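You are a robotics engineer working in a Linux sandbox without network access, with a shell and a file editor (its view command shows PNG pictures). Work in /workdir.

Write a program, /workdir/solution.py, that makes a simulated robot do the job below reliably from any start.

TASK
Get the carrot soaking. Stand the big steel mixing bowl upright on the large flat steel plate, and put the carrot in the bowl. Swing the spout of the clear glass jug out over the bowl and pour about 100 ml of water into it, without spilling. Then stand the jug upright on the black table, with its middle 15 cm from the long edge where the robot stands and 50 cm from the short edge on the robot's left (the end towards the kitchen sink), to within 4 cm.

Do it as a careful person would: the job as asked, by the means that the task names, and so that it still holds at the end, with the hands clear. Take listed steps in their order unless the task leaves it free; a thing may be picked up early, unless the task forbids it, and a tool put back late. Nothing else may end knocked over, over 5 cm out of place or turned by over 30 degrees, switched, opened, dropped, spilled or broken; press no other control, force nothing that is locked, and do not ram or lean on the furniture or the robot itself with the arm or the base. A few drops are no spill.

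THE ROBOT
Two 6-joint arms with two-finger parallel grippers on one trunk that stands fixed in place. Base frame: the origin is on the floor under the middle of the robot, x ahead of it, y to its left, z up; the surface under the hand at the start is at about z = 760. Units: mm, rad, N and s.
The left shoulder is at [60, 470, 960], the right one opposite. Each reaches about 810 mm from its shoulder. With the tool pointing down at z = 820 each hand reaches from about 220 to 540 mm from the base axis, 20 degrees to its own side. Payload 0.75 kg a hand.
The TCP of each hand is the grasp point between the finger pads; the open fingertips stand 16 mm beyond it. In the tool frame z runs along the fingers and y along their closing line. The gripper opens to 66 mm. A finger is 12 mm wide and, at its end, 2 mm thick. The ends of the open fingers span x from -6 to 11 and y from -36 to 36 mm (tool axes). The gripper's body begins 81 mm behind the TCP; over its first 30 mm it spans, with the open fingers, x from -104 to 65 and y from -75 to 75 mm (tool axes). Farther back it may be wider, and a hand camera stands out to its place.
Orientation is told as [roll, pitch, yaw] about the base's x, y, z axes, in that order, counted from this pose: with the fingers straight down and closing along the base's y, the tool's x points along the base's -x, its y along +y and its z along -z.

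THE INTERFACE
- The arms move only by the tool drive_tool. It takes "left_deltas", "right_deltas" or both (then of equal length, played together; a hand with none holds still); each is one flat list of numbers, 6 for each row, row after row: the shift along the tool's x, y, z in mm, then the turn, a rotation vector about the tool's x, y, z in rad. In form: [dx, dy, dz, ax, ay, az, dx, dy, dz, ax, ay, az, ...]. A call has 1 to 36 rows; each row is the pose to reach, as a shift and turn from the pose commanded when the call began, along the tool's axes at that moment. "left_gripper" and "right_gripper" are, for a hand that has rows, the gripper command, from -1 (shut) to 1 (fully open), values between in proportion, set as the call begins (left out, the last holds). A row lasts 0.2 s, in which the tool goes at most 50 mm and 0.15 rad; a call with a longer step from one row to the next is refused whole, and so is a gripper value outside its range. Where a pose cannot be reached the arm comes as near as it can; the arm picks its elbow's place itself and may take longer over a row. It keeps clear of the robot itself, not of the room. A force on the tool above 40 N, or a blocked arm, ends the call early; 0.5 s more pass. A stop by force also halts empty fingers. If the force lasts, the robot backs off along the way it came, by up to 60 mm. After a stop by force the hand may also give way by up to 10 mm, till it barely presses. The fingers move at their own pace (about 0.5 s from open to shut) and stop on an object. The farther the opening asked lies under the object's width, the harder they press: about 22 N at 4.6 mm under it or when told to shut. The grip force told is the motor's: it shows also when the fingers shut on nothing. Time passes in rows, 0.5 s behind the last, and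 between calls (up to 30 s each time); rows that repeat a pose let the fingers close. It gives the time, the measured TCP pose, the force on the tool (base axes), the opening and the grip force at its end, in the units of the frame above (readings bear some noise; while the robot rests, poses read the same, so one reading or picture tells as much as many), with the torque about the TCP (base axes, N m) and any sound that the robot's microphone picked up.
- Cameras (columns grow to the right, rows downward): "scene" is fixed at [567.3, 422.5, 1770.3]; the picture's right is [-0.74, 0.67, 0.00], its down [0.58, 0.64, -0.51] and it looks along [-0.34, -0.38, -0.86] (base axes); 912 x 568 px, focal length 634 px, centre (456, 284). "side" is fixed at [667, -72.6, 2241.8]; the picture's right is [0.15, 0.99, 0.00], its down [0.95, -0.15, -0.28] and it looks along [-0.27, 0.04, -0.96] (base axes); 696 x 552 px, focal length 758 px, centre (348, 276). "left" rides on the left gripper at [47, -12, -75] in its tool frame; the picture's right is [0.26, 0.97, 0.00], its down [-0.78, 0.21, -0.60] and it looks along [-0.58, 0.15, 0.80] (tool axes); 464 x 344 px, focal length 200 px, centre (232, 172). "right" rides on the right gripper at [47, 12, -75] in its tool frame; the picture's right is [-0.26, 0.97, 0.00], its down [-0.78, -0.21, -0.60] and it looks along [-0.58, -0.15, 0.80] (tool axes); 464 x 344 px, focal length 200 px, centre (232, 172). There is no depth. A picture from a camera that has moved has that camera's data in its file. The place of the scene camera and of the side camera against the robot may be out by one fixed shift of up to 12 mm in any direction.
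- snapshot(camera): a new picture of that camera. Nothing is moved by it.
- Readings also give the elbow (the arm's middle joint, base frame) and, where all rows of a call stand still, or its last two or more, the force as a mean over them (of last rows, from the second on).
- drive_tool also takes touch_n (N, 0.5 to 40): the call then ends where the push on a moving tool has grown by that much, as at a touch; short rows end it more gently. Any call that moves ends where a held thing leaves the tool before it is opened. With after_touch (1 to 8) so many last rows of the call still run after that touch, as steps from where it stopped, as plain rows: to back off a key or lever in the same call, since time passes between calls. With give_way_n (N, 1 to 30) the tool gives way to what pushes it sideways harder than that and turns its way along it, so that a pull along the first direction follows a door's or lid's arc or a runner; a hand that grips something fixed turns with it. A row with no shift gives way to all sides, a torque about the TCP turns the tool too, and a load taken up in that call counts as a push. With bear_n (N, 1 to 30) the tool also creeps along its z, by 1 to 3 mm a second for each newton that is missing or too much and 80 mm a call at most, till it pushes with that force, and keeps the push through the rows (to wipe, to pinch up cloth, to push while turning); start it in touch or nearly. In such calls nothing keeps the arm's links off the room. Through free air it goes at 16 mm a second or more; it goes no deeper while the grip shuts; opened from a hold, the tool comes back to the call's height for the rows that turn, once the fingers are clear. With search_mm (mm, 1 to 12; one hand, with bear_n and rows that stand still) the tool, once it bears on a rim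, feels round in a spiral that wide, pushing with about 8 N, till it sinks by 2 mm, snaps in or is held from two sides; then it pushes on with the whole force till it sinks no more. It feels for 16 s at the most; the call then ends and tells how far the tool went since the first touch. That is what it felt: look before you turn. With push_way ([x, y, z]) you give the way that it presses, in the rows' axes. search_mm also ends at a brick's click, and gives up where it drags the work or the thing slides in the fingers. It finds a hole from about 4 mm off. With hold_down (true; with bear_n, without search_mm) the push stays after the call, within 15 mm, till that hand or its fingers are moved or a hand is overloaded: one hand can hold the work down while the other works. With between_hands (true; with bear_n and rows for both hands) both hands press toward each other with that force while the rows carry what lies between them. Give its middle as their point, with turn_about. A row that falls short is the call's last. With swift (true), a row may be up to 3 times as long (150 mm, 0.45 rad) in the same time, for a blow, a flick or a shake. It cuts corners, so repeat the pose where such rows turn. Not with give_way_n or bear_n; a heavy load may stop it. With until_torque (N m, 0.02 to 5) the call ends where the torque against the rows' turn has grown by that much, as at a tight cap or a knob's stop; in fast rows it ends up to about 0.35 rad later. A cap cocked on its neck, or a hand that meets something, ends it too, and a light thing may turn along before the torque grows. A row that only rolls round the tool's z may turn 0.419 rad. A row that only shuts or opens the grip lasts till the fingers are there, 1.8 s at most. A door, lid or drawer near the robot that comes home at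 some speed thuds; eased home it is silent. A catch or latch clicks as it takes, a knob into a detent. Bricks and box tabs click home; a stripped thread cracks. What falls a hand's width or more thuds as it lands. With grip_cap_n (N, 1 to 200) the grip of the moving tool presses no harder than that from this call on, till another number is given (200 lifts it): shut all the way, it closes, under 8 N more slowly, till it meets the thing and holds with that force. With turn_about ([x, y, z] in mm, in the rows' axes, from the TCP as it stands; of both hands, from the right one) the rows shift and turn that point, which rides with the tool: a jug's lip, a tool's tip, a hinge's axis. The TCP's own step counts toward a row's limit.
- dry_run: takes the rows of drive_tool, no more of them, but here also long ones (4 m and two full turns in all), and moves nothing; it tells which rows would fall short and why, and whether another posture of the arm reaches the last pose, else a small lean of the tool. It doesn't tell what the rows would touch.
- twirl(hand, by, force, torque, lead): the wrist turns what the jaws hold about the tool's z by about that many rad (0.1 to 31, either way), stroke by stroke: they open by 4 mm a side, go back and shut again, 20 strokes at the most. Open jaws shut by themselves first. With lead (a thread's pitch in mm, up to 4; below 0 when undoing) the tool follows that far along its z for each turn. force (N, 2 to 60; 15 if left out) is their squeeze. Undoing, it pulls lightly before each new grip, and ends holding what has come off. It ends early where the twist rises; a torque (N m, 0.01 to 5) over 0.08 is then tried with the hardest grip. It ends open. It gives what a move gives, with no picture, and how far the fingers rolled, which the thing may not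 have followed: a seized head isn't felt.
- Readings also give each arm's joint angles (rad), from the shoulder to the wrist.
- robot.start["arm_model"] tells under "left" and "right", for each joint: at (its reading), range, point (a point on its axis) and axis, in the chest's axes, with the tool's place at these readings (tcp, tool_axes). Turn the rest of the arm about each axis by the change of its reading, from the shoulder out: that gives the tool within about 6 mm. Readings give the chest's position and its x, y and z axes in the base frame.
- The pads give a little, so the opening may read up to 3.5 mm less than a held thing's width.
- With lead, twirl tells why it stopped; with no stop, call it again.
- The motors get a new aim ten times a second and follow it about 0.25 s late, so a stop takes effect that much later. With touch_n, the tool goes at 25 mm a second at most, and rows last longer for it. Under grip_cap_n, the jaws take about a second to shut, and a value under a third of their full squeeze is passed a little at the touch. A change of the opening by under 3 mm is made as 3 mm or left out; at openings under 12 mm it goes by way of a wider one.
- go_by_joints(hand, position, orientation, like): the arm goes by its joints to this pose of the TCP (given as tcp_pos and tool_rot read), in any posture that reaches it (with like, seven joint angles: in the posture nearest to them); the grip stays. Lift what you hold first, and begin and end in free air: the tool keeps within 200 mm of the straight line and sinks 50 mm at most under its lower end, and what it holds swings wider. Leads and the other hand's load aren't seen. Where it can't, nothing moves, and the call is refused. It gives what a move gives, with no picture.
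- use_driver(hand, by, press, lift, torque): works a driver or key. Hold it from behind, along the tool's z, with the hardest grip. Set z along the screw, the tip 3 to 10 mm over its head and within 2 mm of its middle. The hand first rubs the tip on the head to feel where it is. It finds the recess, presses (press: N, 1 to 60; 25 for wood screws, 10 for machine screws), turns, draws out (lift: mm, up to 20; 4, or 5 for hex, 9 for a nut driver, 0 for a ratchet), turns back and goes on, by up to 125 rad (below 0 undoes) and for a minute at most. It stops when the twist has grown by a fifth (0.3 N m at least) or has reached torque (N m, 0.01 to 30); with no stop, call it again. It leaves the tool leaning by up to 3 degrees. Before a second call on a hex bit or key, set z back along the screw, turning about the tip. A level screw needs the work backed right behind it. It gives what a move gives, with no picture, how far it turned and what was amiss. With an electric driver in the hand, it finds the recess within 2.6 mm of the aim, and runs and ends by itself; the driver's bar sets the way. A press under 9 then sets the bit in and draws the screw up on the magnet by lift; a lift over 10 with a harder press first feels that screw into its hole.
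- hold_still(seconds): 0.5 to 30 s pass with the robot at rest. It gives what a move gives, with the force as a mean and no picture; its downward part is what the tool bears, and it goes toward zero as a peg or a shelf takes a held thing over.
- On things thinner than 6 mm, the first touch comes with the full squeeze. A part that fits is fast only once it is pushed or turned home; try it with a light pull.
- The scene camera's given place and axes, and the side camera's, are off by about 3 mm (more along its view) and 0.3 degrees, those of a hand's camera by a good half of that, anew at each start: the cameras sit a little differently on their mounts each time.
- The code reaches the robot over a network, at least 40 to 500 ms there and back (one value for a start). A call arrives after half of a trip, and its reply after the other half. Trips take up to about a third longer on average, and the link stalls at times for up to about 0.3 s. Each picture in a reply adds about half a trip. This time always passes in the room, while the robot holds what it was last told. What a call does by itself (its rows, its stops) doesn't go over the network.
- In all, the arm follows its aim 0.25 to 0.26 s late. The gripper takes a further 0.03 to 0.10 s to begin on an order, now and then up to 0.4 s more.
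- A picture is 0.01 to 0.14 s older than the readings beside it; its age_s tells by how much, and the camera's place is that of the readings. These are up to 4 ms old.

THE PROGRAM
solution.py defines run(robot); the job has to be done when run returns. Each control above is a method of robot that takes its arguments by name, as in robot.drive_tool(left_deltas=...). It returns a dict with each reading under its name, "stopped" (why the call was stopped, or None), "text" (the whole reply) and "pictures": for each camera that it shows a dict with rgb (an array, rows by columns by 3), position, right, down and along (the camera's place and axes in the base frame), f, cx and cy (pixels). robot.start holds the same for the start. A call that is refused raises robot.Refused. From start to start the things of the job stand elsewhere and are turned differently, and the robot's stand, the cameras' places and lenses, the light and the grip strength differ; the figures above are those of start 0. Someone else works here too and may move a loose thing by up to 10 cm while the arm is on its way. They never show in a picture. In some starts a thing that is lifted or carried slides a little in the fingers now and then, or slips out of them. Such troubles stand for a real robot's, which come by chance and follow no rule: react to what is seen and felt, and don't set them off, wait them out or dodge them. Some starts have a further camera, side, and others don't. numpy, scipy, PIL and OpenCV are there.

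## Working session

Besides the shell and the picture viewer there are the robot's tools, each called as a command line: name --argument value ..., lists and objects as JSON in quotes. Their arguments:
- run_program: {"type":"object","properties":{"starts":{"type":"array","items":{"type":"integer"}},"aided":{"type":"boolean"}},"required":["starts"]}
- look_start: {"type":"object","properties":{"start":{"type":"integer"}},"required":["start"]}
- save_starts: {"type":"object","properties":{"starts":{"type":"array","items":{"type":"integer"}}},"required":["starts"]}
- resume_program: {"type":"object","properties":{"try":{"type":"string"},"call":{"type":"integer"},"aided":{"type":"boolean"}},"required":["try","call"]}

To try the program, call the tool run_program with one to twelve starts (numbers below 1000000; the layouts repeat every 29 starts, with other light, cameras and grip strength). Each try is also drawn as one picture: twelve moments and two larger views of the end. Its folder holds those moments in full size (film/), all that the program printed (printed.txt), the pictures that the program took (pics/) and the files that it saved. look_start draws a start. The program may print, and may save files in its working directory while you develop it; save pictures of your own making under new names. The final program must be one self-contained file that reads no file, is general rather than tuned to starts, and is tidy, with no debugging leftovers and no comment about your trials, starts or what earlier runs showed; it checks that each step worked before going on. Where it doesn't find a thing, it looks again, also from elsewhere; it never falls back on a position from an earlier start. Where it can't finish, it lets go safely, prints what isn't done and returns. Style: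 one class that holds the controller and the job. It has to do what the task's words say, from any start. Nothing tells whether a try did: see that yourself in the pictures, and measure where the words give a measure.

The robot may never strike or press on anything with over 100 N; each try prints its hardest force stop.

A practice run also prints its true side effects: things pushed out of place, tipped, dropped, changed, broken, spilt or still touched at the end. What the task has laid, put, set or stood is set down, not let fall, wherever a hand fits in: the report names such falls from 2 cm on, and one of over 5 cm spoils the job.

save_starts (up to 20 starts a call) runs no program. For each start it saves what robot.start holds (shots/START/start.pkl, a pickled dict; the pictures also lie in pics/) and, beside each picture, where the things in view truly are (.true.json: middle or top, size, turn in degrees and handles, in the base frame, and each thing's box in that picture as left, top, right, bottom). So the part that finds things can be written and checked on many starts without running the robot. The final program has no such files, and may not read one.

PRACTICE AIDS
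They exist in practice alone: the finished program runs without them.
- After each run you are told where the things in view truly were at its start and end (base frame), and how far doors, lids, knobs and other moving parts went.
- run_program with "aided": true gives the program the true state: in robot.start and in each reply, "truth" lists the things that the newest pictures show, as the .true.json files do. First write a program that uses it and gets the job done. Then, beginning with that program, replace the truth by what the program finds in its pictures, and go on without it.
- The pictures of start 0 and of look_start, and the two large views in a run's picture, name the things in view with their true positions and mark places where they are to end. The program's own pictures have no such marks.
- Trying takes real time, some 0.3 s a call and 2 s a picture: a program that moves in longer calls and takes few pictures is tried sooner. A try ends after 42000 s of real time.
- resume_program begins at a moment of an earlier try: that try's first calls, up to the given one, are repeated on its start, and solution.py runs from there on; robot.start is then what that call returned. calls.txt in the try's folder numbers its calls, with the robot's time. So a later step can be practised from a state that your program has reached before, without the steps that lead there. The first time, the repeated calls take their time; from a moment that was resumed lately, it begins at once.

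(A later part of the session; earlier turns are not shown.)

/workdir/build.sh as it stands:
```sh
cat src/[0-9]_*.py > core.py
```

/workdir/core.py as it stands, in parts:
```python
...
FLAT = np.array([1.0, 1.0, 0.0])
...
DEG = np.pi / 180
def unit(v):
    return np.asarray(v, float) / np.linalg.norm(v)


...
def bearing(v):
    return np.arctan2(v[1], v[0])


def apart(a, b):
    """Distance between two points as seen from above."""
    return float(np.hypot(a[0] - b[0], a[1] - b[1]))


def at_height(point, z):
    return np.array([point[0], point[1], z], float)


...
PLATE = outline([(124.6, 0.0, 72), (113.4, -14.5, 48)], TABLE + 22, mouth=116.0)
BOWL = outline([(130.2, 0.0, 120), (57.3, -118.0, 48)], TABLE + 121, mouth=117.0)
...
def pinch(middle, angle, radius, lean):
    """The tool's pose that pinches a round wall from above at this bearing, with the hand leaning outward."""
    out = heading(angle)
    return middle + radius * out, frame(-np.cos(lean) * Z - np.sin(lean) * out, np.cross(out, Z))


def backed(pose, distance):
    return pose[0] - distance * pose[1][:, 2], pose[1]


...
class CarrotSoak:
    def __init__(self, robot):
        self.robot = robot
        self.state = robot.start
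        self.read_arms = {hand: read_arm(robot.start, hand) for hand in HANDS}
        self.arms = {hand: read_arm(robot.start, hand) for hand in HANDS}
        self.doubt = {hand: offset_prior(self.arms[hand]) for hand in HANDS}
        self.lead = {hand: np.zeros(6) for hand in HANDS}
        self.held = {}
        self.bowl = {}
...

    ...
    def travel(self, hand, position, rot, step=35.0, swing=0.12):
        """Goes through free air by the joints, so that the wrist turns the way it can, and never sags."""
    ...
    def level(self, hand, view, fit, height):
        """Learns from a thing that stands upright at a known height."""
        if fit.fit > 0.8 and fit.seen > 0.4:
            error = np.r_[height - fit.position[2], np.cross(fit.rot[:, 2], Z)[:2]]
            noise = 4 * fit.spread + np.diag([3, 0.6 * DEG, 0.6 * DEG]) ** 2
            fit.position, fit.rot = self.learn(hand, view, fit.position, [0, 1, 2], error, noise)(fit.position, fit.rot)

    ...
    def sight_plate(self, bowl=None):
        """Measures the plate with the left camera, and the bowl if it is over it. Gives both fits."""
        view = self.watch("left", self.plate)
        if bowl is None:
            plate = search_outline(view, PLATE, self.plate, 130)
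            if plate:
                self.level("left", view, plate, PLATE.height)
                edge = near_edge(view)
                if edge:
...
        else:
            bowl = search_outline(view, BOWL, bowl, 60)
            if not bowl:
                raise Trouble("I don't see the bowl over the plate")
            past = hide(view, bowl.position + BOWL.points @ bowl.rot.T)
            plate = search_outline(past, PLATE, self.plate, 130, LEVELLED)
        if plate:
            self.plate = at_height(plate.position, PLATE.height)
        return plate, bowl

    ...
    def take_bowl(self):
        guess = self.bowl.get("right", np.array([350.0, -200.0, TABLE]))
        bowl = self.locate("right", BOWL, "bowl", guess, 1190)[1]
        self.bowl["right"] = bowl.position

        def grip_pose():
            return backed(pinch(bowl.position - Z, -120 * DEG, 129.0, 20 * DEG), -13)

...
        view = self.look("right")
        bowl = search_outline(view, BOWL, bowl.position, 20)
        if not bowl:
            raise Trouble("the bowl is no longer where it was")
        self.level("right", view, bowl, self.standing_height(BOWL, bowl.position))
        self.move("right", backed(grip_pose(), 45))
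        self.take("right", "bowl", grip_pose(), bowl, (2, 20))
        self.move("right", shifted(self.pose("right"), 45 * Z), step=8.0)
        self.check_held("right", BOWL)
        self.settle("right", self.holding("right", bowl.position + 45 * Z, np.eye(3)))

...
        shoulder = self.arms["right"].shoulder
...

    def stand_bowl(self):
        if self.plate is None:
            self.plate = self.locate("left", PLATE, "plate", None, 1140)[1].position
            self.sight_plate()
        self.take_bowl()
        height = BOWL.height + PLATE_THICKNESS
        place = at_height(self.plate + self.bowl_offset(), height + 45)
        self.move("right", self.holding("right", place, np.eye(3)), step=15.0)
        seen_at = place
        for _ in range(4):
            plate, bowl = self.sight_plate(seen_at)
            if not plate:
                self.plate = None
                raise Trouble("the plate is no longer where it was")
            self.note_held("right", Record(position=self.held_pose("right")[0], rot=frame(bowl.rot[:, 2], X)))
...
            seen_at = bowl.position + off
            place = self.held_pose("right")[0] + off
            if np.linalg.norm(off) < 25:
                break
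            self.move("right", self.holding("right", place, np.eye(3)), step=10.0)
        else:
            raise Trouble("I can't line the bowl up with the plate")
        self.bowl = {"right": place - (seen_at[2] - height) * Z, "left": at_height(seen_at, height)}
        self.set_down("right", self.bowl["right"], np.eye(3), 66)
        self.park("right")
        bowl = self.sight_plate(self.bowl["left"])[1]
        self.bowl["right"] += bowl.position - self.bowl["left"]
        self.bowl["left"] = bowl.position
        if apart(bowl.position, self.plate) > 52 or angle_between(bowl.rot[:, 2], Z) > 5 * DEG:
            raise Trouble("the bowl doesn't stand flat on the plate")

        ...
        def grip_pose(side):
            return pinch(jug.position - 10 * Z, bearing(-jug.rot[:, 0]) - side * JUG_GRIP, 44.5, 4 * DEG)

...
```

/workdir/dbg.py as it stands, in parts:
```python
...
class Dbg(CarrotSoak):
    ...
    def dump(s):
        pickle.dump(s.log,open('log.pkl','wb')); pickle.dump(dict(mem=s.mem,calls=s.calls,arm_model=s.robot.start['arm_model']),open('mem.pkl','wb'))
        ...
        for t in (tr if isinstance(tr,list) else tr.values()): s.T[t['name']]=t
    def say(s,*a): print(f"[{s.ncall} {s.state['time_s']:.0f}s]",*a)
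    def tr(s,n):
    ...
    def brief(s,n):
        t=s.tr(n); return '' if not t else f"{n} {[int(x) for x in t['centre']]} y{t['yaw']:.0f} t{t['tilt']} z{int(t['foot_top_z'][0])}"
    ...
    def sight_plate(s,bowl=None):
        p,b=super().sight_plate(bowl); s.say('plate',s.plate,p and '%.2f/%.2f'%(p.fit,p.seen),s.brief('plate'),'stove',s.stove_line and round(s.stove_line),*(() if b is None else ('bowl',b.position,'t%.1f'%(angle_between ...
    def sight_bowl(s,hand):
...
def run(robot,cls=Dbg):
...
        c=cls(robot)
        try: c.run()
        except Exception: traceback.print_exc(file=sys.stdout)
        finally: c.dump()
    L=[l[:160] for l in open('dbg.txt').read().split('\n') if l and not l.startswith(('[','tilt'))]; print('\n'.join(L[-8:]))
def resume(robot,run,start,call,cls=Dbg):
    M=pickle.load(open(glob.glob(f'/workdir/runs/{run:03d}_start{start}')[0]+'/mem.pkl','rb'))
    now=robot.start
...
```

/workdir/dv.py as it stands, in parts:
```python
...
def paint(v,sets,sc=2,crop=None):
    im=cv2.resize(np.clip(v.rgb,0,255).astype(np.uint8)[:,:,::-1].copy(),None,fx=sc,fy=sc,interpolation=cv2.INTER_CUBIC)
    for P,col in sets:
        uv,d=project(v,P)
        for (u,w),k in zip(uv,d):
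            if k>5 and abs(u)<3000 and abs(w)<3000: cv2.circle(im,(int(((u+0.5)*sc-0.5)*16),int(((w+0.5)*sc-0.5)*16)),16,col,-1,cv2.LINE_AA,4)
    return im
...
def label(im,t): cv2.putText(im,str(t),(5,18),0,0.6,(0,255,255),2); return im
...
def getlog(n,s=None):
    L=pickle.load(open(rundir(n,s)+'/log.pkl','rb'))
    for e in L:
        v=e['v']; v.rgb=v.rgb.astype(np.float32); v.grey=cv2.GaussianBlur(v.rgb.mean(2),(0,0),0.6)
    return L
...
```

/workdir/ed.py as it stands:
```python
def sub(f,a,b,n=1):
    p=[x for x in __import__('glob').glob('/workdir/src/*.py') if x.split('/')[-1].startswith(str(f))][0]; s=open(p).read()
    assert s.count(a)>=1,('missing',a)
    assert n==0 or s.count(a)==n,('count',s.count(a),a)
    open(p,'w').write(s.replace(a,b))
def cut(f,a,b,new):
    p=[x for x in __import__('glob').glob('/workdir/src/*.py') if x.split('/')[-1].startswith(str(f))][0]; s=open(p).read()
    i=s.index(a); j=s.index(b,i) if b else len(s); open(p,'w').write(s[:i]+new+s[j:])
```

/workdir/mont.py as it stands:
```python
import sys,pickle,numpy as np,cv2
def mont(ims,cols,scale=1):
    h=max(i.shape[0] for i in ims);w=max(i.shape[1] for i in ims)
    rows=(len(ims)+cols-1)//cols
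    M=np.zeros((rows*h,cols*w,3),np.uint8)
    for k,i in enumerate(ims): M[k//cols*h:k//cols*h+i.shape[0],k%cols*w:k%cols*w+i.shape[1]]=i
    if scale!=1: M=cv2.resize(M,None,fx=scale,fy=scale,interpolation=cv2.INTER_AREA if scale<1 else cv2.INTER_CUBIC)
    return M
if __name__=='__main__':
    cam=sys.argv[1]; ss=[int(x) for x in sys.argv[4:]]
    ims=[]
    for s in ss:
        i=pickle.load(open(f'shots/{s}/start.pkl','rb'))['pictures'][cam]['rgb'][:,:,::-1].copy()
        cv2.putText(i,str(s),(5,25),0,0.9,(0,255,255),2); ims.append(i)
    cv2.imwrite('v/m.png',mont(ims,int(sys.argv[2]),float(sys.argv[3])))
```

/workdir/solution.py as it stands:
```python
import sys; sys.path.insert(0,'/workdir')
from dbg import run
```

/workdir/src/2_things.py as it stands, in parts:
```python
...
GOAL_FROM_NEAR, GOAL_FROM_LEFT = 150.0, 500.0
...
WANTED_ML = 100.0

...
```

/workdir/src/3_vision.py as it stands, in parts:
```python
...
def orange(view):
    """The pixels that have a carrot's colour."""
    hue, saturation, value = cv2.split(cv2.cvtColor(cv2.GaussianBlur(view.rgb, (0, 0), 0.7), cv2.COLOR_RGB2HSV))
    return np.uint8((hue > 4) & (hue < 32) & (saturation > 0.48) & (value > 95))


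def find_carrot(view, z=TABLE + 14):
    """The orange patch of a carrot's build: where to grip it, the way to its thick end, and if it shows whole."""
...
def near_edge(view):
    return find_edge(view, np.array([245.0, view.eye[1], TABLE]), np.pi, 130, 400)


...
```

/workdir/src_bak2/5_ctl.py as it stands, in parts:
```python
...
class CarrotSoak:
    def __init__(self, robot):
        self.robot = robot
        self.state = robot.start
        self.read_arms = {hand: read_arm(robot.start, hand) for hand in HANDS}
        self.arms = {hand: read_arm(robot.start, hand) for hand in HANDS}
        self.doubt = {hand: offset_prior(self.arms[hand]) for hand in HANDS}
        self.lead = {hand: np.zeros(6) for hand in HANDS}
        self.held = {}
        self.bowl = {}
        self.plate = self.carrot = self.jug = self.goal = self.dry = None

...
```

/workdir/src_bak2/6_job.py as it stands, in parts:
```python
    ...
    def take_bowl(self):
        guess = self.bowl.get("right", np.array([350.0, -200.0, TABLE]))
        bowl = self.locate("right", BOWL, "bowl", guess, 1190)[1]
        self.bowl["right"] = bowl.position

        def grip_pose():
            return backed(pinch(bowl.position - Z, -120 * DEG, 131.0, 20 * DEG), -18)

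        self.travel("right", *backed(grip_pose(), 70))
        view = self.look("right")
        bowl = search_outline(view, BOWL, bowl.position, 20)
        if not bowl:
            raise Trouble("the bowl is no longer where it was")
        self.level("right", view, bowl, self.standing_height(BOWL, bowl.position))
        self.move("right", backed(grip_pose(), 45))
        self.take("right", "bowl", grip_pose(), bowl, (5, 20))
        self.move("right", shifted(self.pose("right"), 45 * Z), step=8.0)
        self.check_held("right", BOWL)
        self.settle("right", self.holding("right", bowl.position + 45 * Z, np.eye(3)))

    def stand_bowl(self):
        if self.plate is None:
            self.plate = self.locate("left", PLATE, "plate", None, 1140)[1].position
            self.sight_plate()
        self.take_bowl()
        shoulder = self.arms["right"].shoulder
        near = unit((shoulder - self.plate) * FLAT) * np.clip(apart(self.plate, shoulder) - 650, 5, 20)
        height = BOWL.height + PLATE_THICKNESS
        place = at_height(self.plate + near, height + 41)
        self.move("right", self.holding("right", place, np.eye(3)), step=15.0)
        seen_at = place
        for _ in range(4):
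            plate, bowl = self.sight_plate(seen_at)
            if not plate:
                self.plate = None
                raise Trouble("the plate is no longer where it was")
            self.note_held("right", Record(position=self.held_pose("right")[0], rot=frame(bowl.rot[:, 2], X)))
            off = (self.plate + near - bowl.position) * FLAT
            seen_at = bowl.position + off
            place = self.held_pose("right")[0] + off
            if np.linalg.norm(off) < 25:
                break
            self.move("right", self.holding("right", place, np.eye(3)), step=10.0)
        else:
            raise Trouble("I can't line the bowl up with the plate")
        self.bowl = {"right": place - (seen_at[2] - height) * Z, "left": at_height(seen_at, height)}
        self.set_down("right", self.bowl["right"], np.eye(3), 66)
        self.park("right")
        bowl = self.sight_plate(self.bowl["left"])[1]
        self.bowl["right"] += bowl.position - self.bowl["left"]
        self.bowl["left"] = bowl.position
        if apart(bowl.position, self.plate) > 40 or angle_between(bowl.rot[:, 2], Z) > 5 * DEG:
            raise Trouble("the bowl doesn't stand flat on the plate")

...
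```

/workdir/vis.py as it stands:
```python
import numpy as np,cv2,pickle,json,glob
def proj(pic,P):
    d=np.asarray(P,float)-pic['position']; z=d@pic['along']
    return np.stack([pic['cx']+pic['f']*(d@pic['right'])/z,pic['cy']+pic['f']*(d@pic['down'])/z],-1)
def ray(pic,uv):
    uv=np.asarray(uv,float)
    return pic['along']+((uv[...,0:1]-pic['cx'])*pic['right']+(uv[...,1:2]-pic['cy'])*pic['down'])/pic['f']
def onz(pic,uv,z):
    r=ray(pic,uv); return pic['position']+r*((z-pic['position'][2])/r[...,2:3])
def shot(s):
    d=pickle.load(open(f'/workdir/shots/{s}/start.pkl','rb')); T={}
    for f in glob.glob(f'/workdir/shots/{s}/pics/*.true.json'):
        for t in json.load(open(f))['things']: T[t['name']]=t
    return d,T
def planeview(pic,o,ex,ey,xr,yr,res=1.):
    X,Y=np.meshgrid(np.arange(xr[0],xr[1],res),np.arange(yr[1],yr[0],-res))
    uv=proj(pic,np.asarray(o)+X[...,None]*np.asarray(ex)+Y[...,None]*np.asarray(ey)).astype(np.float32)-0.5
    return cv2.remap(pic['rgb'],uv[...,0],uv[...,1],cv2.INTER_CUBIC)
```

run_program --starts '[18,0]' --aided true

```text
start 18: the program ran to its end; ended at 173 s after 101 calls; force stops 0; side effects: none; picture: runs/021_start18/film.png
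truly, at the start (base frame, mm): steel mixing bowl middle [362.0, -259.0, 822.0], turned -88.0 degrees; large steel plate middle [393.0, 24.0, 772.0], turned 174.0 degrees; carrot middle [304.0, -465.0, 776.0], turned 161.0 degrees; glass jug middle [386.0, 235.0, 873.0], turned -180.0 degrees; black glass table top [350.0, -150.0, 760.0], turned 90.0 degrees; small burner knob middle [510.0, 113.0, 843.0], turned to 0.0 degrees (shut 0.0, open 160.0); big burner knob middle [510.0, -247.0, 843.0], turned to 0.0 degrees (shut 0.0, open 160.0); banana leaf middle [659.0, -247.0, 950.0], its own corners [[721.0, -349.0, 954.0], [702.0, -136.0, 955.0], [598.0, -145.0, 959.0], [616.0, -358.0, 958.0]], 100% lying open; white plate middle [685.0, -247.0, 944.0], turned 90.0 degrees
truly, at the end (base frame, mm): steel mixing bowl middle [378.0, -224.0, 825.0], turned -90.0 degrees; large steel plate middle [393.0, 24.0, 772.0], turned 174.0 degrees; carrot middle [304.0, -465.0, 776.0], turned 161.0 degrees; glass jug middle [386.0, 235.0, 873.0], turned -180.0 degrees; black glass table top [350.0, -150.0, 760.0], turned 90.0 degrees; big burner knob middle [510.0, -247.0, 843.0], turned to 0.6 degrees (shut 0.0, open 160.0); batter tub middle [555.0, -525.0, 813.0], turned 90.0 degrees; small burner knob middle [510.0, 113.0, 843.0], turned to 0.0 degrees (shut 0.0, open 160.0); banana leaf middle [659.0, -247.0, 950.0], its own corners [[721.0, -349.0, 954.0], [702.0, -136.0, 955.0], [598.0, -145.0, 959.0], [616.0, -358.0, 958.0]], 100% lying open; white plate middle [685.0, -247.0, 944.0], turned 90.0 degrees; idli dish middle [545.0, -675.0, 778.0], turned 90.0 degrees; steel spoon middle [734.0, -322.0, 953.0], turned 92.0 degrees
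truly, parts that move: small burner knob turns from 0 (shut) to 160 (open) degrees: 0 at the start, 0 to 0 on the way, 0 at the end; big burner knob turns from 0 (shut) to 160 (open) degrees: 0 at the start, 0 to 0.6 on the way, 0.6 at the end
1.2 [ 358.5 -261.6  924.5] bowl [360, -262, 864] y-89 t1 z799
w 4.0
[20 32s] locate bowl [ 364.8 -247.3  880.5] 0.88/0.76 bowl [363, -252, 822] y-91 t0 z760
TRY 13 20 129
[27 44s] take bowl right err [ 4.  -1.3  4.1] w 4.0 F 33.3 [ 360.4 -252.5  882.5] -1 bowl [361, -249, 825] y-89 t1 z760
[29 46s] held True [  5.4 118.4  29.9] [ -1.6  20.2 -53.6] tilt 1.5 [ 357.8 -255.7  927.2] bowl [358, -252, 865] y-89 t0 z801
[31 49s] held True [  7.3 118.5  30. ] [ -1.2  20.4 -53.5] tilt 1.5 [ 353.  -251.9  926.7] bowl [355, -250, 864] y-89 t1 z800
w 4.0
[38 62s] locate bowl [ 365.3 -240.1  880.2] 0.87/0.77 bowl [364, -245, 822] y-92 t0 z760
TRY 26 16 125
[43 72s] take bowl right err [-2.  -0.2 -1.3] w 12.1 F 33.3 [ 361.3 -245.   882.8] -0 bowl [361, -236, 823] y-90 t1 z758
[45 74s] held False [  0.  120.4   7.5] [ -0.2  16.1 -55. ] tilt 1.0 [ 357.3 -245.   923.4] bowl [358, -239, 862] y-89 t3 z790
[47 78s] held False [  0.  120.4   7.5] [ -0.2  16.1 -55. ] tilt 1.0 [ 358.4 -245.8  923.8] bowl [359, -239, 862] y-89 t3 z790
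w 11.8
[54 90s] locate bowl [ 363.6 -230.2  880.4] 0.86/0.77 bowl [363, -235, 822] y-89 t0 z760
TRY 32 16 124
[59 101s] take bowl right err [-1.5  0.9 -2.9] w 10.8 F 33.1 [ 360.2 -235.6  882.5] -0 bowl [365, -227, 823] y-89 t1 z759
[61 103s] held False [ -0.  119.5   1.2] [ -0.1  16.  -55. ] tilt 1.2 [ 357.2 -234.9  921.9] bowl [362, -229, 862] y-88 t3 z790
[63 106s] held False [ -0.  119.5   1.2] [ -0.1  16.  -55. ] tilt 0.7 [ 357.6 -236.8  922.4] bowl [362, -232, 862] y-89 t3 z790
w 10.5
[70 119s] locate bowl [ 366.1 -226.4  882. ] 0.86/0.76 bowl [370, -230, 825] y-89 t4 z755
TRY 26 12 124
[75 129s] take bowl right err [-0.5  1.2 -0.8] w 12.4 F 32.9 [ 362.5 -231.3  883.6] -0 bowl [372, -225, 825] y-90 t4 z751
[77 131s] held False [  0.  121.5  -1.2] [  2.2  10.8 -56.2] tilt 2.2 [ 360.2 -231.3  923.5] bowl [369, -233, 855] y-89 t9 z772
[79 134s] held False [  0.  121.5  -1.2] [  2.2  10.8 -56.2] tilt 1.9 [ 360.  -231.7  923.9] bowl [369, -234, 855] y-90 t8 z773
w 11.8
[87 147s] locate bowl [ 368.  -228.3  881.5] 0.87/0.78 bowl [373, -230, 825] y-89 t4 z753
TRY 26 20 127
[92 158s] take bowl right err [-2.4 -1.6 -3.6] w 12.4 F 32.7 [ 366.1 -231.8  883.2] -0 bowl [374, -226, 825] y-89 t4 z753
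[94 160s] held False [ -0.  119.7  16.5] [  2.2  19.  -54. ] tilt 1.9 [ 361.9 -231.4  922.1] bowl [372, -226, 871] y-89 t4 z798
[96 163s] held False [ -0.  119.7  16.5] [  2.2  19.  -54. ] tilt 2.1 [ 362.8 -232.7  922.1] bowl [373, -227, 870] y-89 t4 z797
w 12.4

start 0: the program ran to its end; ended at 162 s after 107 calls; force stops 0; side effects: none; picture: runs/021_start0/film.png
truly, at the start (base frame, mm): steel mixing bowl middle [360.0, -200.0, 822.0], turned 90.0 degrees; large steel plate middle [370.0, 70.0, 772.0], turned 90.0 degrees; carrot middle [352.0, -434.0, 776.0], turned 73.0 degrees; glass jug middle [386.0, 285.0, 873.0], turned -180.0 degrees; black glass table top [350.0, -100.0, 760.0], turned 90.0 degrees; small burner knob middle [510.0, 163.0, 843.0], turned to 0.0 degrees (shut 0.0, open 160.0); big burner knob middle [510.0, -197.0, 843.0], turned to 0.0 degrees (shut 0.0, open 160.0); banana leaf middle [659.0, -197.0, 950.0], its own corners [[721.0, -299.0, 954.0], [702.0, -86.0, 955.0], [598.0, -95.0, 959.0], [616.0, -308.0, 958.0]], 100% lying open; white plate middle [685.0, -197.0, 944.0], turned 90.0 degrees
truly, at the end (base frame, mm): steel mixing bowl middle [368.0, -162.0, 822.0], turned 91.0 degrees; large steel plate middle [369.0, 72.0, 772.0], turned 89.0 degrees; carrot middle [352.0, -434.0, 776.0], turned 73.0 degrees; glass jug middle [386.0, 285.0, 873.0], turned -180.0 degrees; black glass table top [350.0, -100.0, 760.0], turned 90.0 degrees; big burner knob middle [510.0, -197.0, 843.0], turned to 0.1 degrees (shut 0.0, open 160.0); batter tub middle [555.0, -475.0, 813.0], turned 90.0 degrees; small burner knob middle [510.0, 163.0, 843.0], turned to 0.0 degrees (shut 0.0, open 160.0);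 banana leaf middle [659.0, -197.0, 950.0], its own corners [[721.0, -299.0, 954.0], [702.0, -86.0, 955.0], [598.0, -95.0, 959.0], [616.0, -308.0, 958.0]], 100% lying open; white plate middle [685.0, -197.0, 944.0], turned 90.0 degrees; steel spoon middle [734.0, -272.0, 953.0], turned 92.0 degrees; idli dish middle [545.0, -625.0, 778.0], turned 90.0 degrees
truly, parts that move: small burner knob turns from 0 (shut) to 160 (open) degrees: 0 at the start, 0 to 0 on the way, 0 at the end; big burner knob turns from 0 (shut) to 160 (open) degrees: 0 at the start, 0 to 0.1 on the way, 0.1 at the end
.6] [ -0.6  23.6 -52.2] tilt 5.0 [ 358.1 -201.9  916.1] bowl [353, -206, 854] y92 t5 z777
w 4.8
[20 29s] locate bowl [ 364.5 -183.2  879.5] 0.83/0.76 bowl [363, -192, 822] y93 t0 z760
TRY 13 20 129
[27 40s] take bowl right err [2.4 2.2 6.1] w 4.2 F 21.6 [ 363.8 -192.3  883.2] 0 bowl [364, -190, 823] y93 t0 z759
[29 42s] held True [ -2.2 117.6  35.5] [ -1.5  21.3 -53.2] tilt 2.3 [ 363.8 -193.6  921.7] bowl [363, -194, 860] y92 t2 z792
[31 45s] held True [ -2.8 116.9  36.1] [ -1.4  21.3 -53.2] tilt 2.4 [ 365.1 -196.3  919.3] bowl [363, -197, 857] y92 t2 z789
w 4.4
[39 57s] locate bowl [ 363.3 -176.8  879.8] 0.84/0.76 bowl [363, -186, 822] y91 t0 z760
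TRY 26 16 125
[44 67s] take bowl right err [-0.7  0.2 -1.1] w 12.1 F 22.4 [ 362.4 -186.   882.8] 0 bowl [364, -180, 823] y91 t0 z759
[46 69s] held False [ -0.  120.4   7.5] [ -0.2  15.9 -55.1] tilt 1.6 [ 359.8 -187.1  920.7] bowl [355, -194, 833] y92 t15 z728
[48 72s] held False [ -0.  120.4   7.5] [ -0.2  15.9 -55.1] tilt 1.3 [ 360.3 -187.5  921.4] bowl [355, -194, 834] y93 t14 z730
w 16.5
[56 84s] locate bowl [ 364.3 -169.   880. ] 0.85/0.76 bowl [364, -177, 822] y88 t0 z760
TRY 32 16 124
[62 94s] take bowl right err [-1.9 -0.7 -2.5] w 10.8 F 22.4 [ 363.7 -177.1  881.1] -0 bowl [362, -171, 823] y90 t1 z758
[64 96s] held True [ -1.1 124.3   0.3] [  0.6  16.3 -54.9] tilt 1.8 [ 365.  -174.6  920.9] bowl [365, -175, 863] y89 t2 z794
[66 99s] held False [ -1.1 124.3   0.3] [  0.6  16.3 -54.9] tilt 1.7 [ 365.  -174.6  919.1] bowl [364, -176, 857] y91 t4 z783
w 11.0
[74 111s] locate bowl [ 363.8 -166.6  880.4] 0.87/0.77 bowl [364, -174, 822] y90 t0 z760
TRY 26 12 124
[80 121s] take bowl right err [-0.3 -0.1 -1.1] w 12.3 F 21.9 [ 362.1 -173.5  882.8] 0 bowl [365, -169, 823] y91 t0 z759
[82 123s] held True [ -0.9 124.1  12.8] [ -0.6  18.6 -54.2] tilt 8.6 [ 364.6 -171.   906.3] bowl [361, -177, 847] y92 t9 z759
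[84 126s] held True [ -1.2 123.4  13. ] [ -0.9  18.4 -54.2] tilt 8.3 [ 363.1 -171.1  905. ] bowl [359, -177, 846] y91 t9 z758
w 11.7
[92 138s] locate bowl [ 364.6 -166.3  875.9] 0.86/0.77 bowl [364, -168, 822] y91 t0 z760
TRY 26 20 127
[97 148s] take bowl right err [-0.1 -0.3 -3.4] w 11.9 F 22.3 [ 361.2 -168.8  883.2] 0 bowl [365, -164, 823] y91 t0 z760
[99 150s] held False [ -0.  119.7  16.5] [ -0.2  19.7 -53.8] tilt 0.7 [ 359.4 -167.2  924.1] bowl [356, -178, 833] y93 t16 z723
[101 153s] held False [ -0.  119.7  16.5] [ -0.2  19.7 -53.8] tilt 1.4 [ 359.3 -169.   919.8] bowl [360, -180, 833] y92 t15 z728
w 17.8
```

```bash
cd /workdir; head -8 runs/021_start0/printed.txt; head -8 runs/021_start18/printed.txt; python - <<'E'
from ed import *
sub('6','backed(pinch(bowl.position - Z, -120 * DEG, 131.0, 20 * DEG), -18)','backed(pinch(bowl.position - Z, -120 * DEG, 129.0, 20 * DEG), -13)')
sub('6','self.travel("right", *backed(grip_pose(), 70))','self.travel("right", *backed(grip_pose(), 65))')
sub('6','grip_pose(), bowl, (5, 20))','grip_pose(), bowl, (2, 20))')
sub('6','''                self.level("left", view, plate, PLATE.height)
''','''                self.level("left", view, plate, PLATE.height)
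                edge = near_edge(view)
                if edge:
                    self.stove_line = (edge.point - plate.position) @ edge.out / edge.out[0] + plate.position[0] + STOVE
''')
cut('6','''        shoulder = self.arms["right"].shoulder
        near =''','''        height = BOWL.height''','''        near = self.bowl_offset()
''')
sub('6','''    def stand_bowl(self):''','''    def bowl_offset(self):
        """Where on the plate the bowl goes: clear of the stove, and a little towards the shoulder if that is far."""
        shoulder = self.arms["right"].shoulder
        offset = unit((shoulder - self.plate) * FLAT) * np.clip(apart(self.plate, shoulder) - 650, 0, 20)
        room = -20.0 if self.stove_line is None else self.stove_line - 142 - self.plate[0]
        offset[0] = min(offset[0], room)
        return offset * min(1.0, 36 / (np.linalg.norm(offset) + 1e-9))

    def stand_bowl(self):''')
sub('6','off = (self.plate + near - bowl.position) * FLAT','off = (self.plate + self.bowl_offset() - bowl.position) * FLAT')
sub('6','''        near = self.bowl_offset()
''','')
sub('6','at_height(self.plate + near, height + 41)','at_height(self.plate + self.bowl_offset(), height + 45)')
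sub('6','apart(bowl.position, self.plate) > 40','apart(bowl.position, self.plate) > 52')
sub('2','WANTED_ML = 100.0','STOVE = 300.0                # how far its front stands behind the near edge\nWANTED_ML = 100.0')
sub('5','self.plate = self.carrot = self.jug = self.goal = self.dry = None','self.plate = self.stove_line = self.carrot = self.jug = self.goal = self.dry = None')
s=open('dbg.py').read()
s=s.replace('''    def say(s,*a): print(f"[{s.ncall} {s.state['time_s']:.0f}s]",*a)''','''    def say(s,*a): print(f"[{s.ncall} {s.state['time_s']:.0f}s]",*a)''')
s=s.replace('''    c=cls(robot)
    try: c.run()
    except Exception: traceback.print_exc(file=sys.stdout)
    finally: c.dump()''','''    import contextlib
    with open('dbg.txt','w') as f, contextlib.redirect_stdout(f):
        c=cls(robot)
        try: c.run()
        except Exception: traceback.print_exc(file=sys.stdout)
        finally: c.dump()
    L=[l[:160] for l in open('dbg.txt').read().split('\\n') if l and not l.startswith(('[','tilt'))]; print('\\n'.join(L[-8:]))''')
s=s.replace("s.brief('plate'),*(()","s.brief('plate'),'stove',s.stove_line and round(s.stove_line),*(()")
open('dbg.py','w').write(s)
E
sh build.sh; printf "import sys; sys.path.insert(0,'/workdir')\nfrom dbg import run\n" > solution.py; python -c "import solution"
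```

```text
[2 1s] locate bowl [ 364.1 -188.4  881.2] 0.83/0.82 bowl [360, -200, 822] y90 t0 z760
TRY 8 20 128
[9 13s] take bowl right err [2.  1.1 3.3] w 4.0 F 22.1 [ 362.9 -200.4  883.6] 0 bowl [358, -199, 823] y91 t0 z759
[11 15s] held True [  3.  115.4  43.1] [ -0.6  23.4 -52.3] tilt 4.8 [ 358.7 -201.2  915.3] bowl [353, -204, 853] y92 t5 z776
[13 18s] held True [  3.9 115.   43.6] [ -0.6  23.6 -52.2] tilt 5.0 [ 358.1 -201.9  916.1] bowl [353, -206, 854] y92 t5 z777
w 4.8
[20 29s] locate bowl [ 364.5 -183.2  879.5] 0.83/0.76 bowl [363, -192, 822] y93 t0 z760
TRY 13 20 129
[2 2s] locate bowl [ 366.9 -252.8  881.3] 0.90/0.93 bowl [362, -259, 822] y-88 t0 z760
TRY 8 20 128
[9 14s] take bowl right err [ 1.1 -1.8  3. ] w 4.0 F 32.8 [ 359.8 -259.   883.3] -1 bowl [364, -261, 823] y-89 t0 z759
[11 16s] held True [ -0.5 118.4  36.8] [ -0.2  20.4 -53.5] tilt 1.2 [ 358.6 -261.9  924.6] bowl [361, -262, 864] y-89 t1 z800
[13 20s] held True [ -0.9 118.   37.3] [ -0.2  20.4 -53.5] tilt 1.2 [ 358.5 -261.6  924.5] bowl [360, -262, 864] y-89 t1 z799
w 4.0
[20 32s] locate bowl [ 364.8 -247.3  880.5] 0.88/0.76 bowl [363, -252, 822] y-91 t0 z760
TRY 13 20 129
```

run_program --starts '[18,20]' --aided true

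```text
start 18: the program ran to its end; ended at 376 s after 173 calls; force stops 0; side effects: none; picture: runs/022_start18/film.png
truly, at the start (base frame, mm): steel mixing bowl middle [362.0, -259.0, 822.0], turned -88.0 degrees; large steel plate middle [393.0, 24.0, 772.0], turned 174.0 degrees; carrot middle [304.0, -465.0, 776.0], turned 161.0 degrees; glass jug middle [386.0, 235.0, 873.0], turned -180.0 degrees; black glass table top [350.0, -150.0, 760.0], turned 90.0 degrees; small burner knob middle [510.0, 113.0, 843.0], turned to 0.0 degrees (shut 0.0, open 160.0); big burner knob middle [510.0, -247.0, 843.0], turned to 0.0 degrees (shut 0.0, open 160.0); banana leaf middle [659.0, -247.0, 950.0], its own corners [[721.0, -349.0, 954.0], [702.0, -136.0, 955.0], [598.0, -145.0, 959.0], [616.0, -358.0, 958.0]], 100% lying open; white plate middle [685.0, -247.0, 944.0], turned 90.0 degrees
truly, at the end (base frame, mm): steel mixing bowl middle [386.0, 36.0, 826.0], turned -89.0 degrees; large steel plate middle [394.0, 26.0, 772.0], turned 174.0 degrees; carrot middle [388.0, 59.0, 803.0], turned -128.0 degrees; glass jug middle [392.0, 303.0, 873.0], turned -173.0 degrees; black glass table top [350.0, -150.0, 760.0], turned 90.0 degrees; idli pot lid middle [578.0, 420.0, 909.0], turned 90.0 degrees; cauliflower middle [330.0, 565.0, 826.0], turned 90.0 degrees; idli pot middle [578.0, 420.0, 821.0], turned 118.0 degrees; batter tub middle [555.0, -525.0, 813.0], turned 90.0 degrees; big burner knob middle [510.0, -247.0, 843.0], turned to 0.0 degrees (shut 0.0, open 160.0); beetroot middle [300.0, 730.0, 793.0], turned 110.0 degrees; glass pan lid middle [670.0, 672.0, 854.0], turned 95.0 degrees
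truly, parts that move: small burner knob turns from 0 (shut) to 160 (open) degrees: 0 at the start, 0 to 0 on the way, 0 at the end; big burner knob turns from 0 (shut) to 160 (open) degrees: 0 at the start, 0 to 0 on the way, 0 at the end
Trying to put the carrot in the bowl: the carrot is no longer where it was.
Trying to put the carrot in the bowl: the carrot is no longer where it was.
Trying to put the carrot in the bowl: the carrot is no longer where it was.
The bowl holds about 96 ml of water.
The jug stands 6 mm from its place.
Done.

start 20: the program ran to its end; ended at 471 s after 256 calls; force stops 0; side effects: none; picture: runs/022_start20/film.png
truly, at the start (base frame, mm): steel mixing bowl middle [348.0, -209.0, 822.0], turned 174.0 degrees; large steel plate middle [413.0, 84.0, 772.0], turned -2.0 degrees; carrot middle [293.0, -449.0, 776.0], turned -41.0 degrees; glass jug middle [386.0, 285.0, 873.0], turned -180.0 degrees; black glass table top [350.0, -100.0, 760.0], turned 90.0 degrees; big burner knob middle [510.0, -197.0, 843.0], turned to 0.0 degrees (shut 0.0, open 160.0); small burner knob middle [510.0, 163.0, 843.0], turned to 0.0 degrees (shut 0.0, open 160.0); banana leaf middle [659.0, -197.0, 950.0], its own corners [[721.0, -299.0, 954.0], [702.0, -86.0, 955.0], [598.0, -95.0, 959.0], [616.0, -308.0, 958.0]], 100% lying open; white plate middle [685.0, -197.0, 944.0], turned 90.0 degrees; steel spoon middle [734.0, -272.0, 953.0], turned 92.0 degrees; batter tub middle [555.0, -475.0, 813.0], turned 90.0 degrees
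truly, at the end (base frame, mm): steel mixing bowl middle [385.0, 81.0, 826.0], turned 162.0 degrees; large steel plate middle [414.0, 87.0, 772.0], turned -2.0 degrees; carrot middle [397.0, 96.0, 808.0], turned -119.0 degrees; glass jug middle [386.0, 364.0, 873.0], turned -171.0 degrees; black glass table top [350.0, -100.0, 760.0], turned 90.0 degrees; idli pot lid middle [578.0, 470.0, 909.0], turned 90.0 degrees; cauliflower middle [330.0, 615.0, 826.0], turned 90.0 degrees; idli pot middle [578.0, 470.0, 821.0], turned 118.0 degrees; batter tub middle [555.0, -475.0, 813.0], turned 90.0 degrees; beetroot middle [300.0, 780.0, 793.0], turned 110.0 degrees; glass pan lid middle [670.0, 722.0, 854.0], turned 95.0 degrees
truly, parts that move: big burner knob turns from 0 (shut) to 160 (open) degrees: 0 at the start, 0 to 0 on the way, 0 at the end; small burner knob turns from 0 (shut) to 160 (open) degrees: 0 at the start, 0 to 0 on the way, 0 at the end
Trying to stand the bowl on the plate: the plate is no longer where it was.
Trying to stand the bowl on the plate: the plate is no longer where it was.
Trying to stand the bowl on the plate: the plate is no longer where it was.
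Trying to stand the bowl on the plate: the plate is no longer where it was.
The bowl holds about 104 ml of water.
The jug stands 4 mm from its place.
Done.
```

```bash
cd /workdir; cp core.py core_v1.py; grep -v "poured 0" runs/022_start18/dbg.txt | cut -c1-200; echo; grep -v "poured 0" runs/022_start20/dbg.txt | grep -v "locate\|take bowl\|held T" | cut -c1-200
```

```text
[4 5s] locate plate [378.3  19.5 782. ] 0.98/0.88 plate [393, 24, 772] y174 t0 z760
[6 13s] plate [382.   28.2 782. ] 0.93/0.88 plate [393, 24, 772] y174 t0 z760 stove 515
[8 15s] locate bowl [ 366.7 -253.7  881.3] 0.89/0.93 bowl [362, -259, 822] y-88 t0 z760
[15 28s] take bowl right err [ 1.  -0.3  3.5] w 4.0 F 33.5 [ 360.3 -259.2  883.1] -1 bowl [364, -260, 823] y-90 t0 z760
[17 30s] held True [ -0.1 119.4  32. ] [ -0.5  20.5 -53.5] tilt 1.0 [ 359.  -259.9  926.8] bowl [361, -260, 866] y-89 t0 z802
[23 40s] plate [384.7  26.5 782. ] 0.89/0.41 plate [393, 24, 772] y174 t0 z760 stove 515 bowl [368.4  23.9 926.5] t0.8 bowl [375, 22, 867] y-88 t2 z799
[32 55s] plate [384.9  26.1 782. ] 0.81/0.33 plate [393, 24, 772] y174 t0 z760 stove 515 bowl [375.8  31.8 888.2] t0.9 bowl [383, 31, 826] y-88 t0 z764
Trying to put the carrot in the bowl: the carrot is no longer where it was.
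[46 92s] sight_bowl left [374.4  30.8 886.5] 0.95/0.92 bowl [383, 31, 826] y-88 t0 z764 carrot [304, -465, 776] y161 t0 z760
Trying to put the carrot in the bowl: the carrot is no longer where it was.
[58 127s] sight_bowl left [374.1  29.7 886.2] 0.95/0.88 bowl [383, 31, 826] y-88 t0 z764 carrot [304, -465, 776] y161 t0 z760
Trying to put the carrot in the bowl: the carrot is no longer where it was.
[70 162s] sight_bowl left [373.4  28.9 886.1] 0.94/0.90 bowl [383, 31, 826] y-88 t0 z764 carrot [304, -465, 776] y161 t0 z760
[78 175s] take carrot right err [ 1.5 -0.3 -0.3] w 26.0 F 33.3 [ 272.3 -452.9  780. ] 160 carrot [305, -462, 776] y160 t2 z759
[81 181s] sight_bowl left [373.6  29.  886.1] 0.94/0.89 bowl [383, 31, 826] y-88 t0 z764 carrot [258, -164, 939] y-123 t5 z920
[92 205s] sight_bowl left [376.6  33.8 885.9] 0.90/0.87 bowl [386, 36, 826] y-89 t0 z764 carrot [388, 59, 804] y-128 t55 z760
[94 213s] survey [372.8 310.2 760. ] [370. 320. 760.] jug [386, 235, 873] y-180 t0 z760
[97 223s] sight_bowl right [385.6  39.3 884.3] 0.82/0.82 bowl [386, 36, 826] y-89 t0 z764 carrot [388, 59, 804] y-128 t55 z760
[99 226s] locate jug [355.7 238.6 952.1] 0.84/1.00 jug [386, 235, 873] y-180 t0 z760
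[110 255s] take jug left err [ 1.1  1.9 -0.6] w 4.7 F 32.1 [355.2 240.8 952.2] 179 jug [386, 233, 874] y-175 t1 z758
[111 255s] held True [ 5.5 43.9 -9.8] [ -0.6   2.3 -57.2] tilt 1.5 [354.4 236.9 954.3] jug [386, 233, 874] y-175 t1 z758
[113 258s] held True [  5.7  43.8 -10.7] [ -0.5   2.7 -57.2] tilt 2.8 [355.3 236.7 975.6] jug [385, 235, 894] y-175 t3 z775
[115 262s] sight_bowl right [385.4  39.4 885. ] 0.82/0.80 bowl [386, 36, 826] y-89 t0 z764 carrot [388, 59, 804] y-128 t55 z760
[119 272s] held True [  5.2  41.5 -13.6] [ -1.7  -1.8 -57.2] tilt 24.2 [ 414.3  126.4 1140. ] jug [430, 69, 1071] y125 t23 z924
[121 277s] held True [  5.   41.8 -13. ] [ -1.2  -3.3 -57.2] tilt 52.0 [ 437.3   19.9 1074.8] jug [453, -67, 1042] y134 t53 z887
tilt 80.0 poured 34
tilt 81.5 poured 79
tilt 82.0 poured 90
tilt 82.5 poured 104
The bowl holds about 96 ml of water.
[164 357s] held True [  5.7  42.3 -11.8] [ -0.3  -0.2 -57.3] tilt 4.2 [ 355.5  314.6 1151. ] jug [390, 308, 1073] y-173 t4 z953
[173 375s] survey [371.4 308.2 760. ] [370. 320. 760.] jug [392, 303, 873] y-173 t0 z760
The jug stands 6 mm from its place.
Done.

[6 11s] plate [397.6  79.5 782. ] 0.89/0.93 plate [413, 84, 772] y-2 t0 z760 stove 511
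[18 30s] plate [397.6  79.5 782. ] None plate [413, 84, 772] y-2 t0 z760 stove 511 bowl [361.3  80.6 923.3] t1.1 bowl [373, 84, 862] y170 t1 z796
Trying to stand the bowl on the plate: the plate is no longer where it was.
[36 70s] plate [398.  80. 782.] 0.90/0.94 plate [413, 84, 772] y-2 t0 z760 stove 510
[51 92s] plate [398.  80. 782.] None plate [413, 84, 772] y-2 t0 z760 stove 510 bowl [359.5  83.  910.8] t3.3 bowl [372, 83, 849] y170 t4 z776
Trying to stand the bowl on the plate: the plate is no longer where it was.
[69 132s] plate [397.8  79.8 782. ] 0.87/0.94 plate [413, 84, 772] y-2 t0 z760 stove 510
[84 154s] plate [397.8  79.8 782. ] None plate [413, 84, 772] y-2 t0 z760 stove 510 bowl [355.5  81.9 919.4] t1.1 bowl [368, 85, 857] y170 t2 z790
Trying to stand the bowl on the plate: the plate is no longer where it was.
[100 192s] plate [398.1  80.2 782. ] 0.90/0.96 plate [413, 84, 772] y-2 t0 z760 stove 512
[115 215s] plate [398.1  80.2 782. ] None plate [413, 84, 772] y-2 t0 z760 stove 512 bowl [359.2  81.1 912.2] t2.8 bowl [371, 82, 850] y170 t4 z779
Trying to stand the bowl on the plate: the plate is no longer where it was.
[131 253s] plate [397.6  80.1 782. ] 0.89/0.95 plate [413, 84, 772] y-2 t0 z760 stove 511
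[147 276s] plate [385.2  70.9 782. ] 0.80/0.18 plate [413, 84, 772] y-2 t0 z760 stove 511 bowl [353.4  82.8 929.2] t1.6 bowl [369, 85, 866] y162 t2 z798
[157 292s] plate [417.   93.8 782. ] 0.75/0.16 plate [414, 87, 772] y-2 t0 z760 stove 511 bowl [373.3  75.7 889.8] t0.0 bowl [385, 81, 826] y162 t0 z764
[164 304s] take carrot right err [-0.3 -0.9 -2.2] w 27.0 F 32.7 [ 313.8 -466.2  780. ] -42 carrot [295, -447, 776] y-40 t3 z759
[167 311s] sight_bowl left [373.5  75.5 889.1] 0.95/0.98 bowl [385, 81, 826] y162 t0 z764 carrot [267, -119, 956] y-119 t27 z904
[176 331s] sight_bowl left [373.1  75.4 888.7] 0.90/0.98 bowl [385, 81, 826] y162 t0 z764 carrot [397, 96, 808] y-119 t19 z765
[178 339s] survey [375.3 364.3 760. ] [370. 370. 760.] jug [386, 285, 873] y-180 t0 z760
[181 347s] sight_bowl right [384.9  77.6 882. ] 0.83/0.85 bowl [385, 81, 826] y162 t0 z764 carrot [397, 96, 808] y-119 t19 z765
[190 362s] take jug left err [ 0.1 -0.5  0.1] w 3.2 F 32.9 [354.8 289.7 953.2] -180 jug [385, 282, 874] y-173 t2 z757
[195 369s] sight_bowl right [385.6  77.3 883.5] 0.82/0.85 bowl [385, 81, 826] y162 t0 z764 carrot [397, 96, 808] y-119 t19 z765
tilt 83.0 poured 51
tilt 84.2 poured 86
tilt 84.7 poured 99
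The bowl holds about 104 ml of water.
[256 471s] survey [373.4 364.2 760. ] [370. 370. 760.] jug [386, 364, 873] y-171 t0 z760
The jug stands 4 mm from its place.
Done.
```

```bash
cd /workdir; cat > pick.py <<'E'
# python pick.py RUN:START:pattern[:slice] ...
import sys,re
from dv import *
ims=[]
for a in sys.argv[1:]:
    p=a.split(':'); L=list(enumerate(getlog(int(p[0]),int(p[1])))); S=[(k,e) for k,e in L if re.search(p[2],e['by'])]
    if len(p)>3: S=[S[int(i)] for i in p[3].split(',') if -len(S)<=int(i)<len(S)]
    for k,e in S:
        im=paint(e['v'],[],1); ims.append(label(im,f"s{p[1]} {k} [{e['n']}] {e['by'][:22]}"))
cv2.imwrite('v/m.png',mont(ims,min(4,len(ims))))
E
python pick.py 22:18:^take_carrot:0,3 22:20:sight_plate:0,1 22:18:water_tint:-1 22:20:water_tint:-1 22:18:survey:-1 22:20:survey:-1
```

```text
(no output)
```

View /workdir/v/m.png

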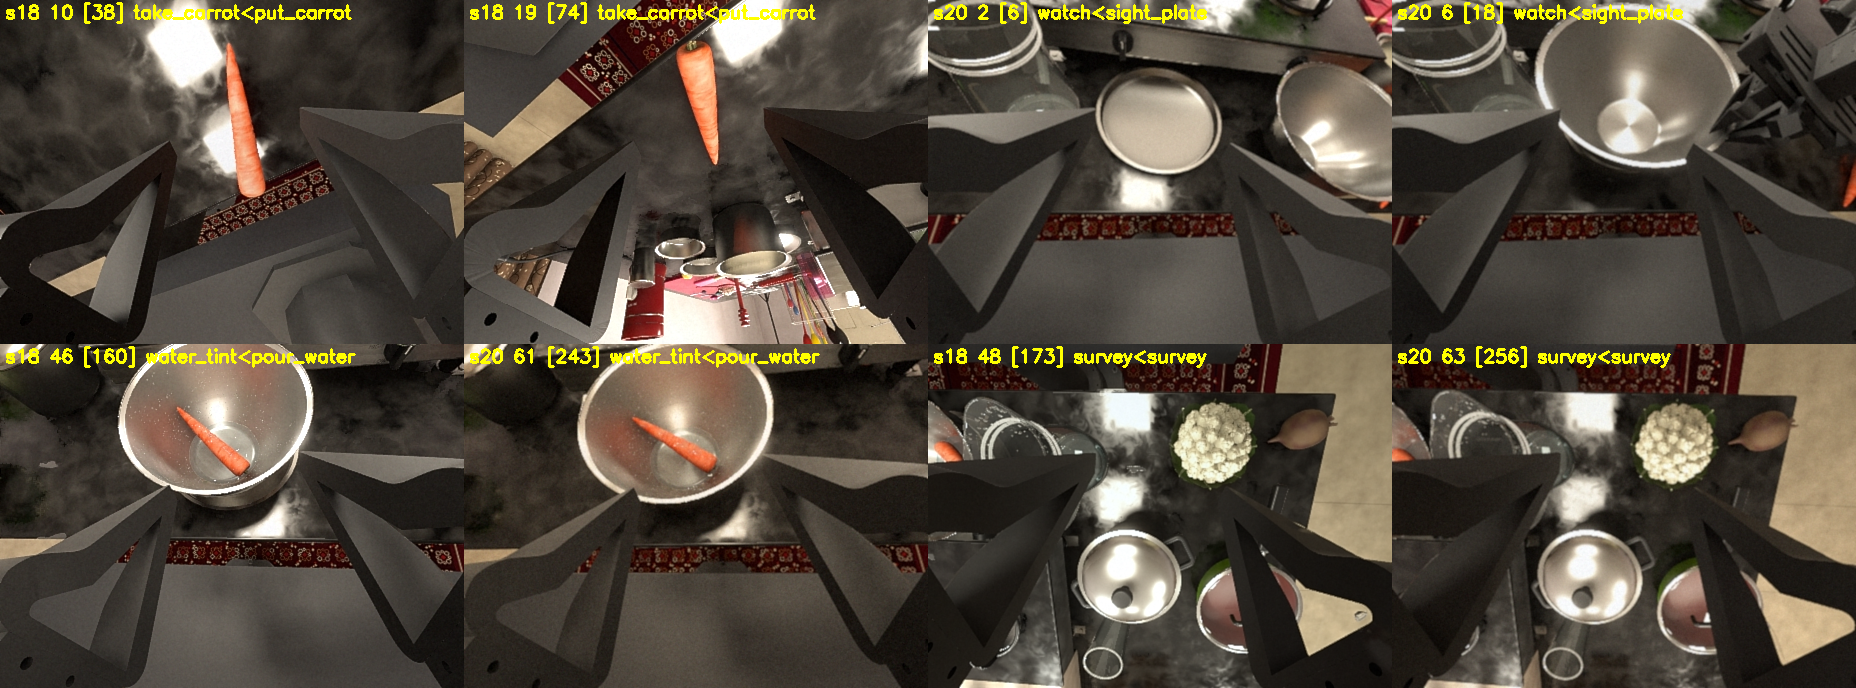

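```bash
cd /workdir; cat > a21.py <<'E'
from dv import *
ims=[]
for run,st in((22,18),(22,20)):
  for k,e in enumerate(getlog(run,st)):
    if e['by'].startswith(('locate_carrot','take_carrot')):
        v=e['v']; c=find_carrot(v); t=e['T']['carrot']
        print(st,k,e['by'],c and (c.position,'%.0f'%(bearing(c.way)/DEG),c.whole,'%.0f %.0f'%(c.length,c.area)),t['centre'],t['yaw'])
        if len(ims)<4 and k in(9,10,18,19):
            im=paint(v,[],1); im[orange(v)>0]=(0,255,0); ims.append(im)
cv2.imwrite('v/m.png',mont(ims,4))
E
python a21.py; ls -la --time-style=full-iso runs/022_start18/dbg.txt runs/022_start20/dbg.txt runs/022_start18/solution.py runs/022_start18/film.png runs/022_start20/film.png solution.py; nproc; uptime
```

```text
18 8 locate_carrot<put_carrot (array([ 295.1, -460.3,  774. ]), '160', False, '160 3596') [304.0, -465.0, 776.0] 161.0
18 9 locate_carrot<put_carrot (array([ 318.4, -471.9,  774. ]), '-17', True, '164 2674') [304.0, -465.0, 776.0] 161.0
18 10 take_carrot<put_carrot (array([ 273.3, -460.4,  774. ]), '160', True, '175 2879') [304.0, -465.0, 776.0] 161.0
18 12 locate_carrot<put_carrot (array([ 316.6, -471.9,  774. ]), '-17', True, '176 2500') [304.0, -465.0, 776.0] 161.0
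18 13 take_carrot<put_carrot (array([ 275.1, -461.2,  774. ]), '160', True, '171 2857') [304.0, -465.0, 776.0] 161.0
18 15 locate_carrot<put_carrot (array([ 318.8, -472.6,  774. ]), '-17', True, '170 2529') [304.0, -465.0, 776.0] 161.0
18 16 take_carrot<put_carrot (array([ 268.5, -461.6,  774. ]), '160', True, '182 2114') [304.0, -465.0, 776.0] 161.0
18 18 locate_carrot<put_carrot (array([ 278.3, -457.7,  774. ]), '162', True, '168 3032') [304.0, -465.0, 776.0] 161.0
18 19 take_carrot<put_carrot (array([ 272.3, -452.9,  774. ]), '160', True, '156 3148') [304.0, -465.0, 776.0] 161.0
20 34 locate_carrot<put_carrot (array([ 322.3, -462.3,  774. ]), '-43', True, '158 3857') [293.0, -449.0, 776.0] -41.0
20 35 take_carrot<put_carrot (array([ 313.8, -466.2,  774. ]), '-42', True, '154 3476') [293.0, -449.0, 776.0] -41.0
-rw-r--r-- 1 agent agent    3352 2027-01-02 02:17:56.051584258 +0000 runs/022_start18/dbg.txt
-rw-r--r-- 1 agent agent 1661591 1970-01-01 00:00:00.000000000 +0000 runs/022_start18/film.png
-rw-r--r-- 1 agent agent      62 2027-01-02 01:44:41.158757456 +0000 runs/022_start18/solution.py
-rw-r--r-- 1 agent agent    5699 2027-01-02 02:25:31.435603466 +0000 runs/022_start20/dbg.txt
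-rw-r--r-- 1 agent agent 1783793 1970-01-01 00:00:00.000000000 +0000 runs/022_start20/film.png
-rw-r--r-- 1 agent agent      62 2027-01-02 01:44:21.487499288 +0000 solution.py
2
 02:28:23 up  9:46,  0 users,  load average: 0.06, 0.04, 0.00
```

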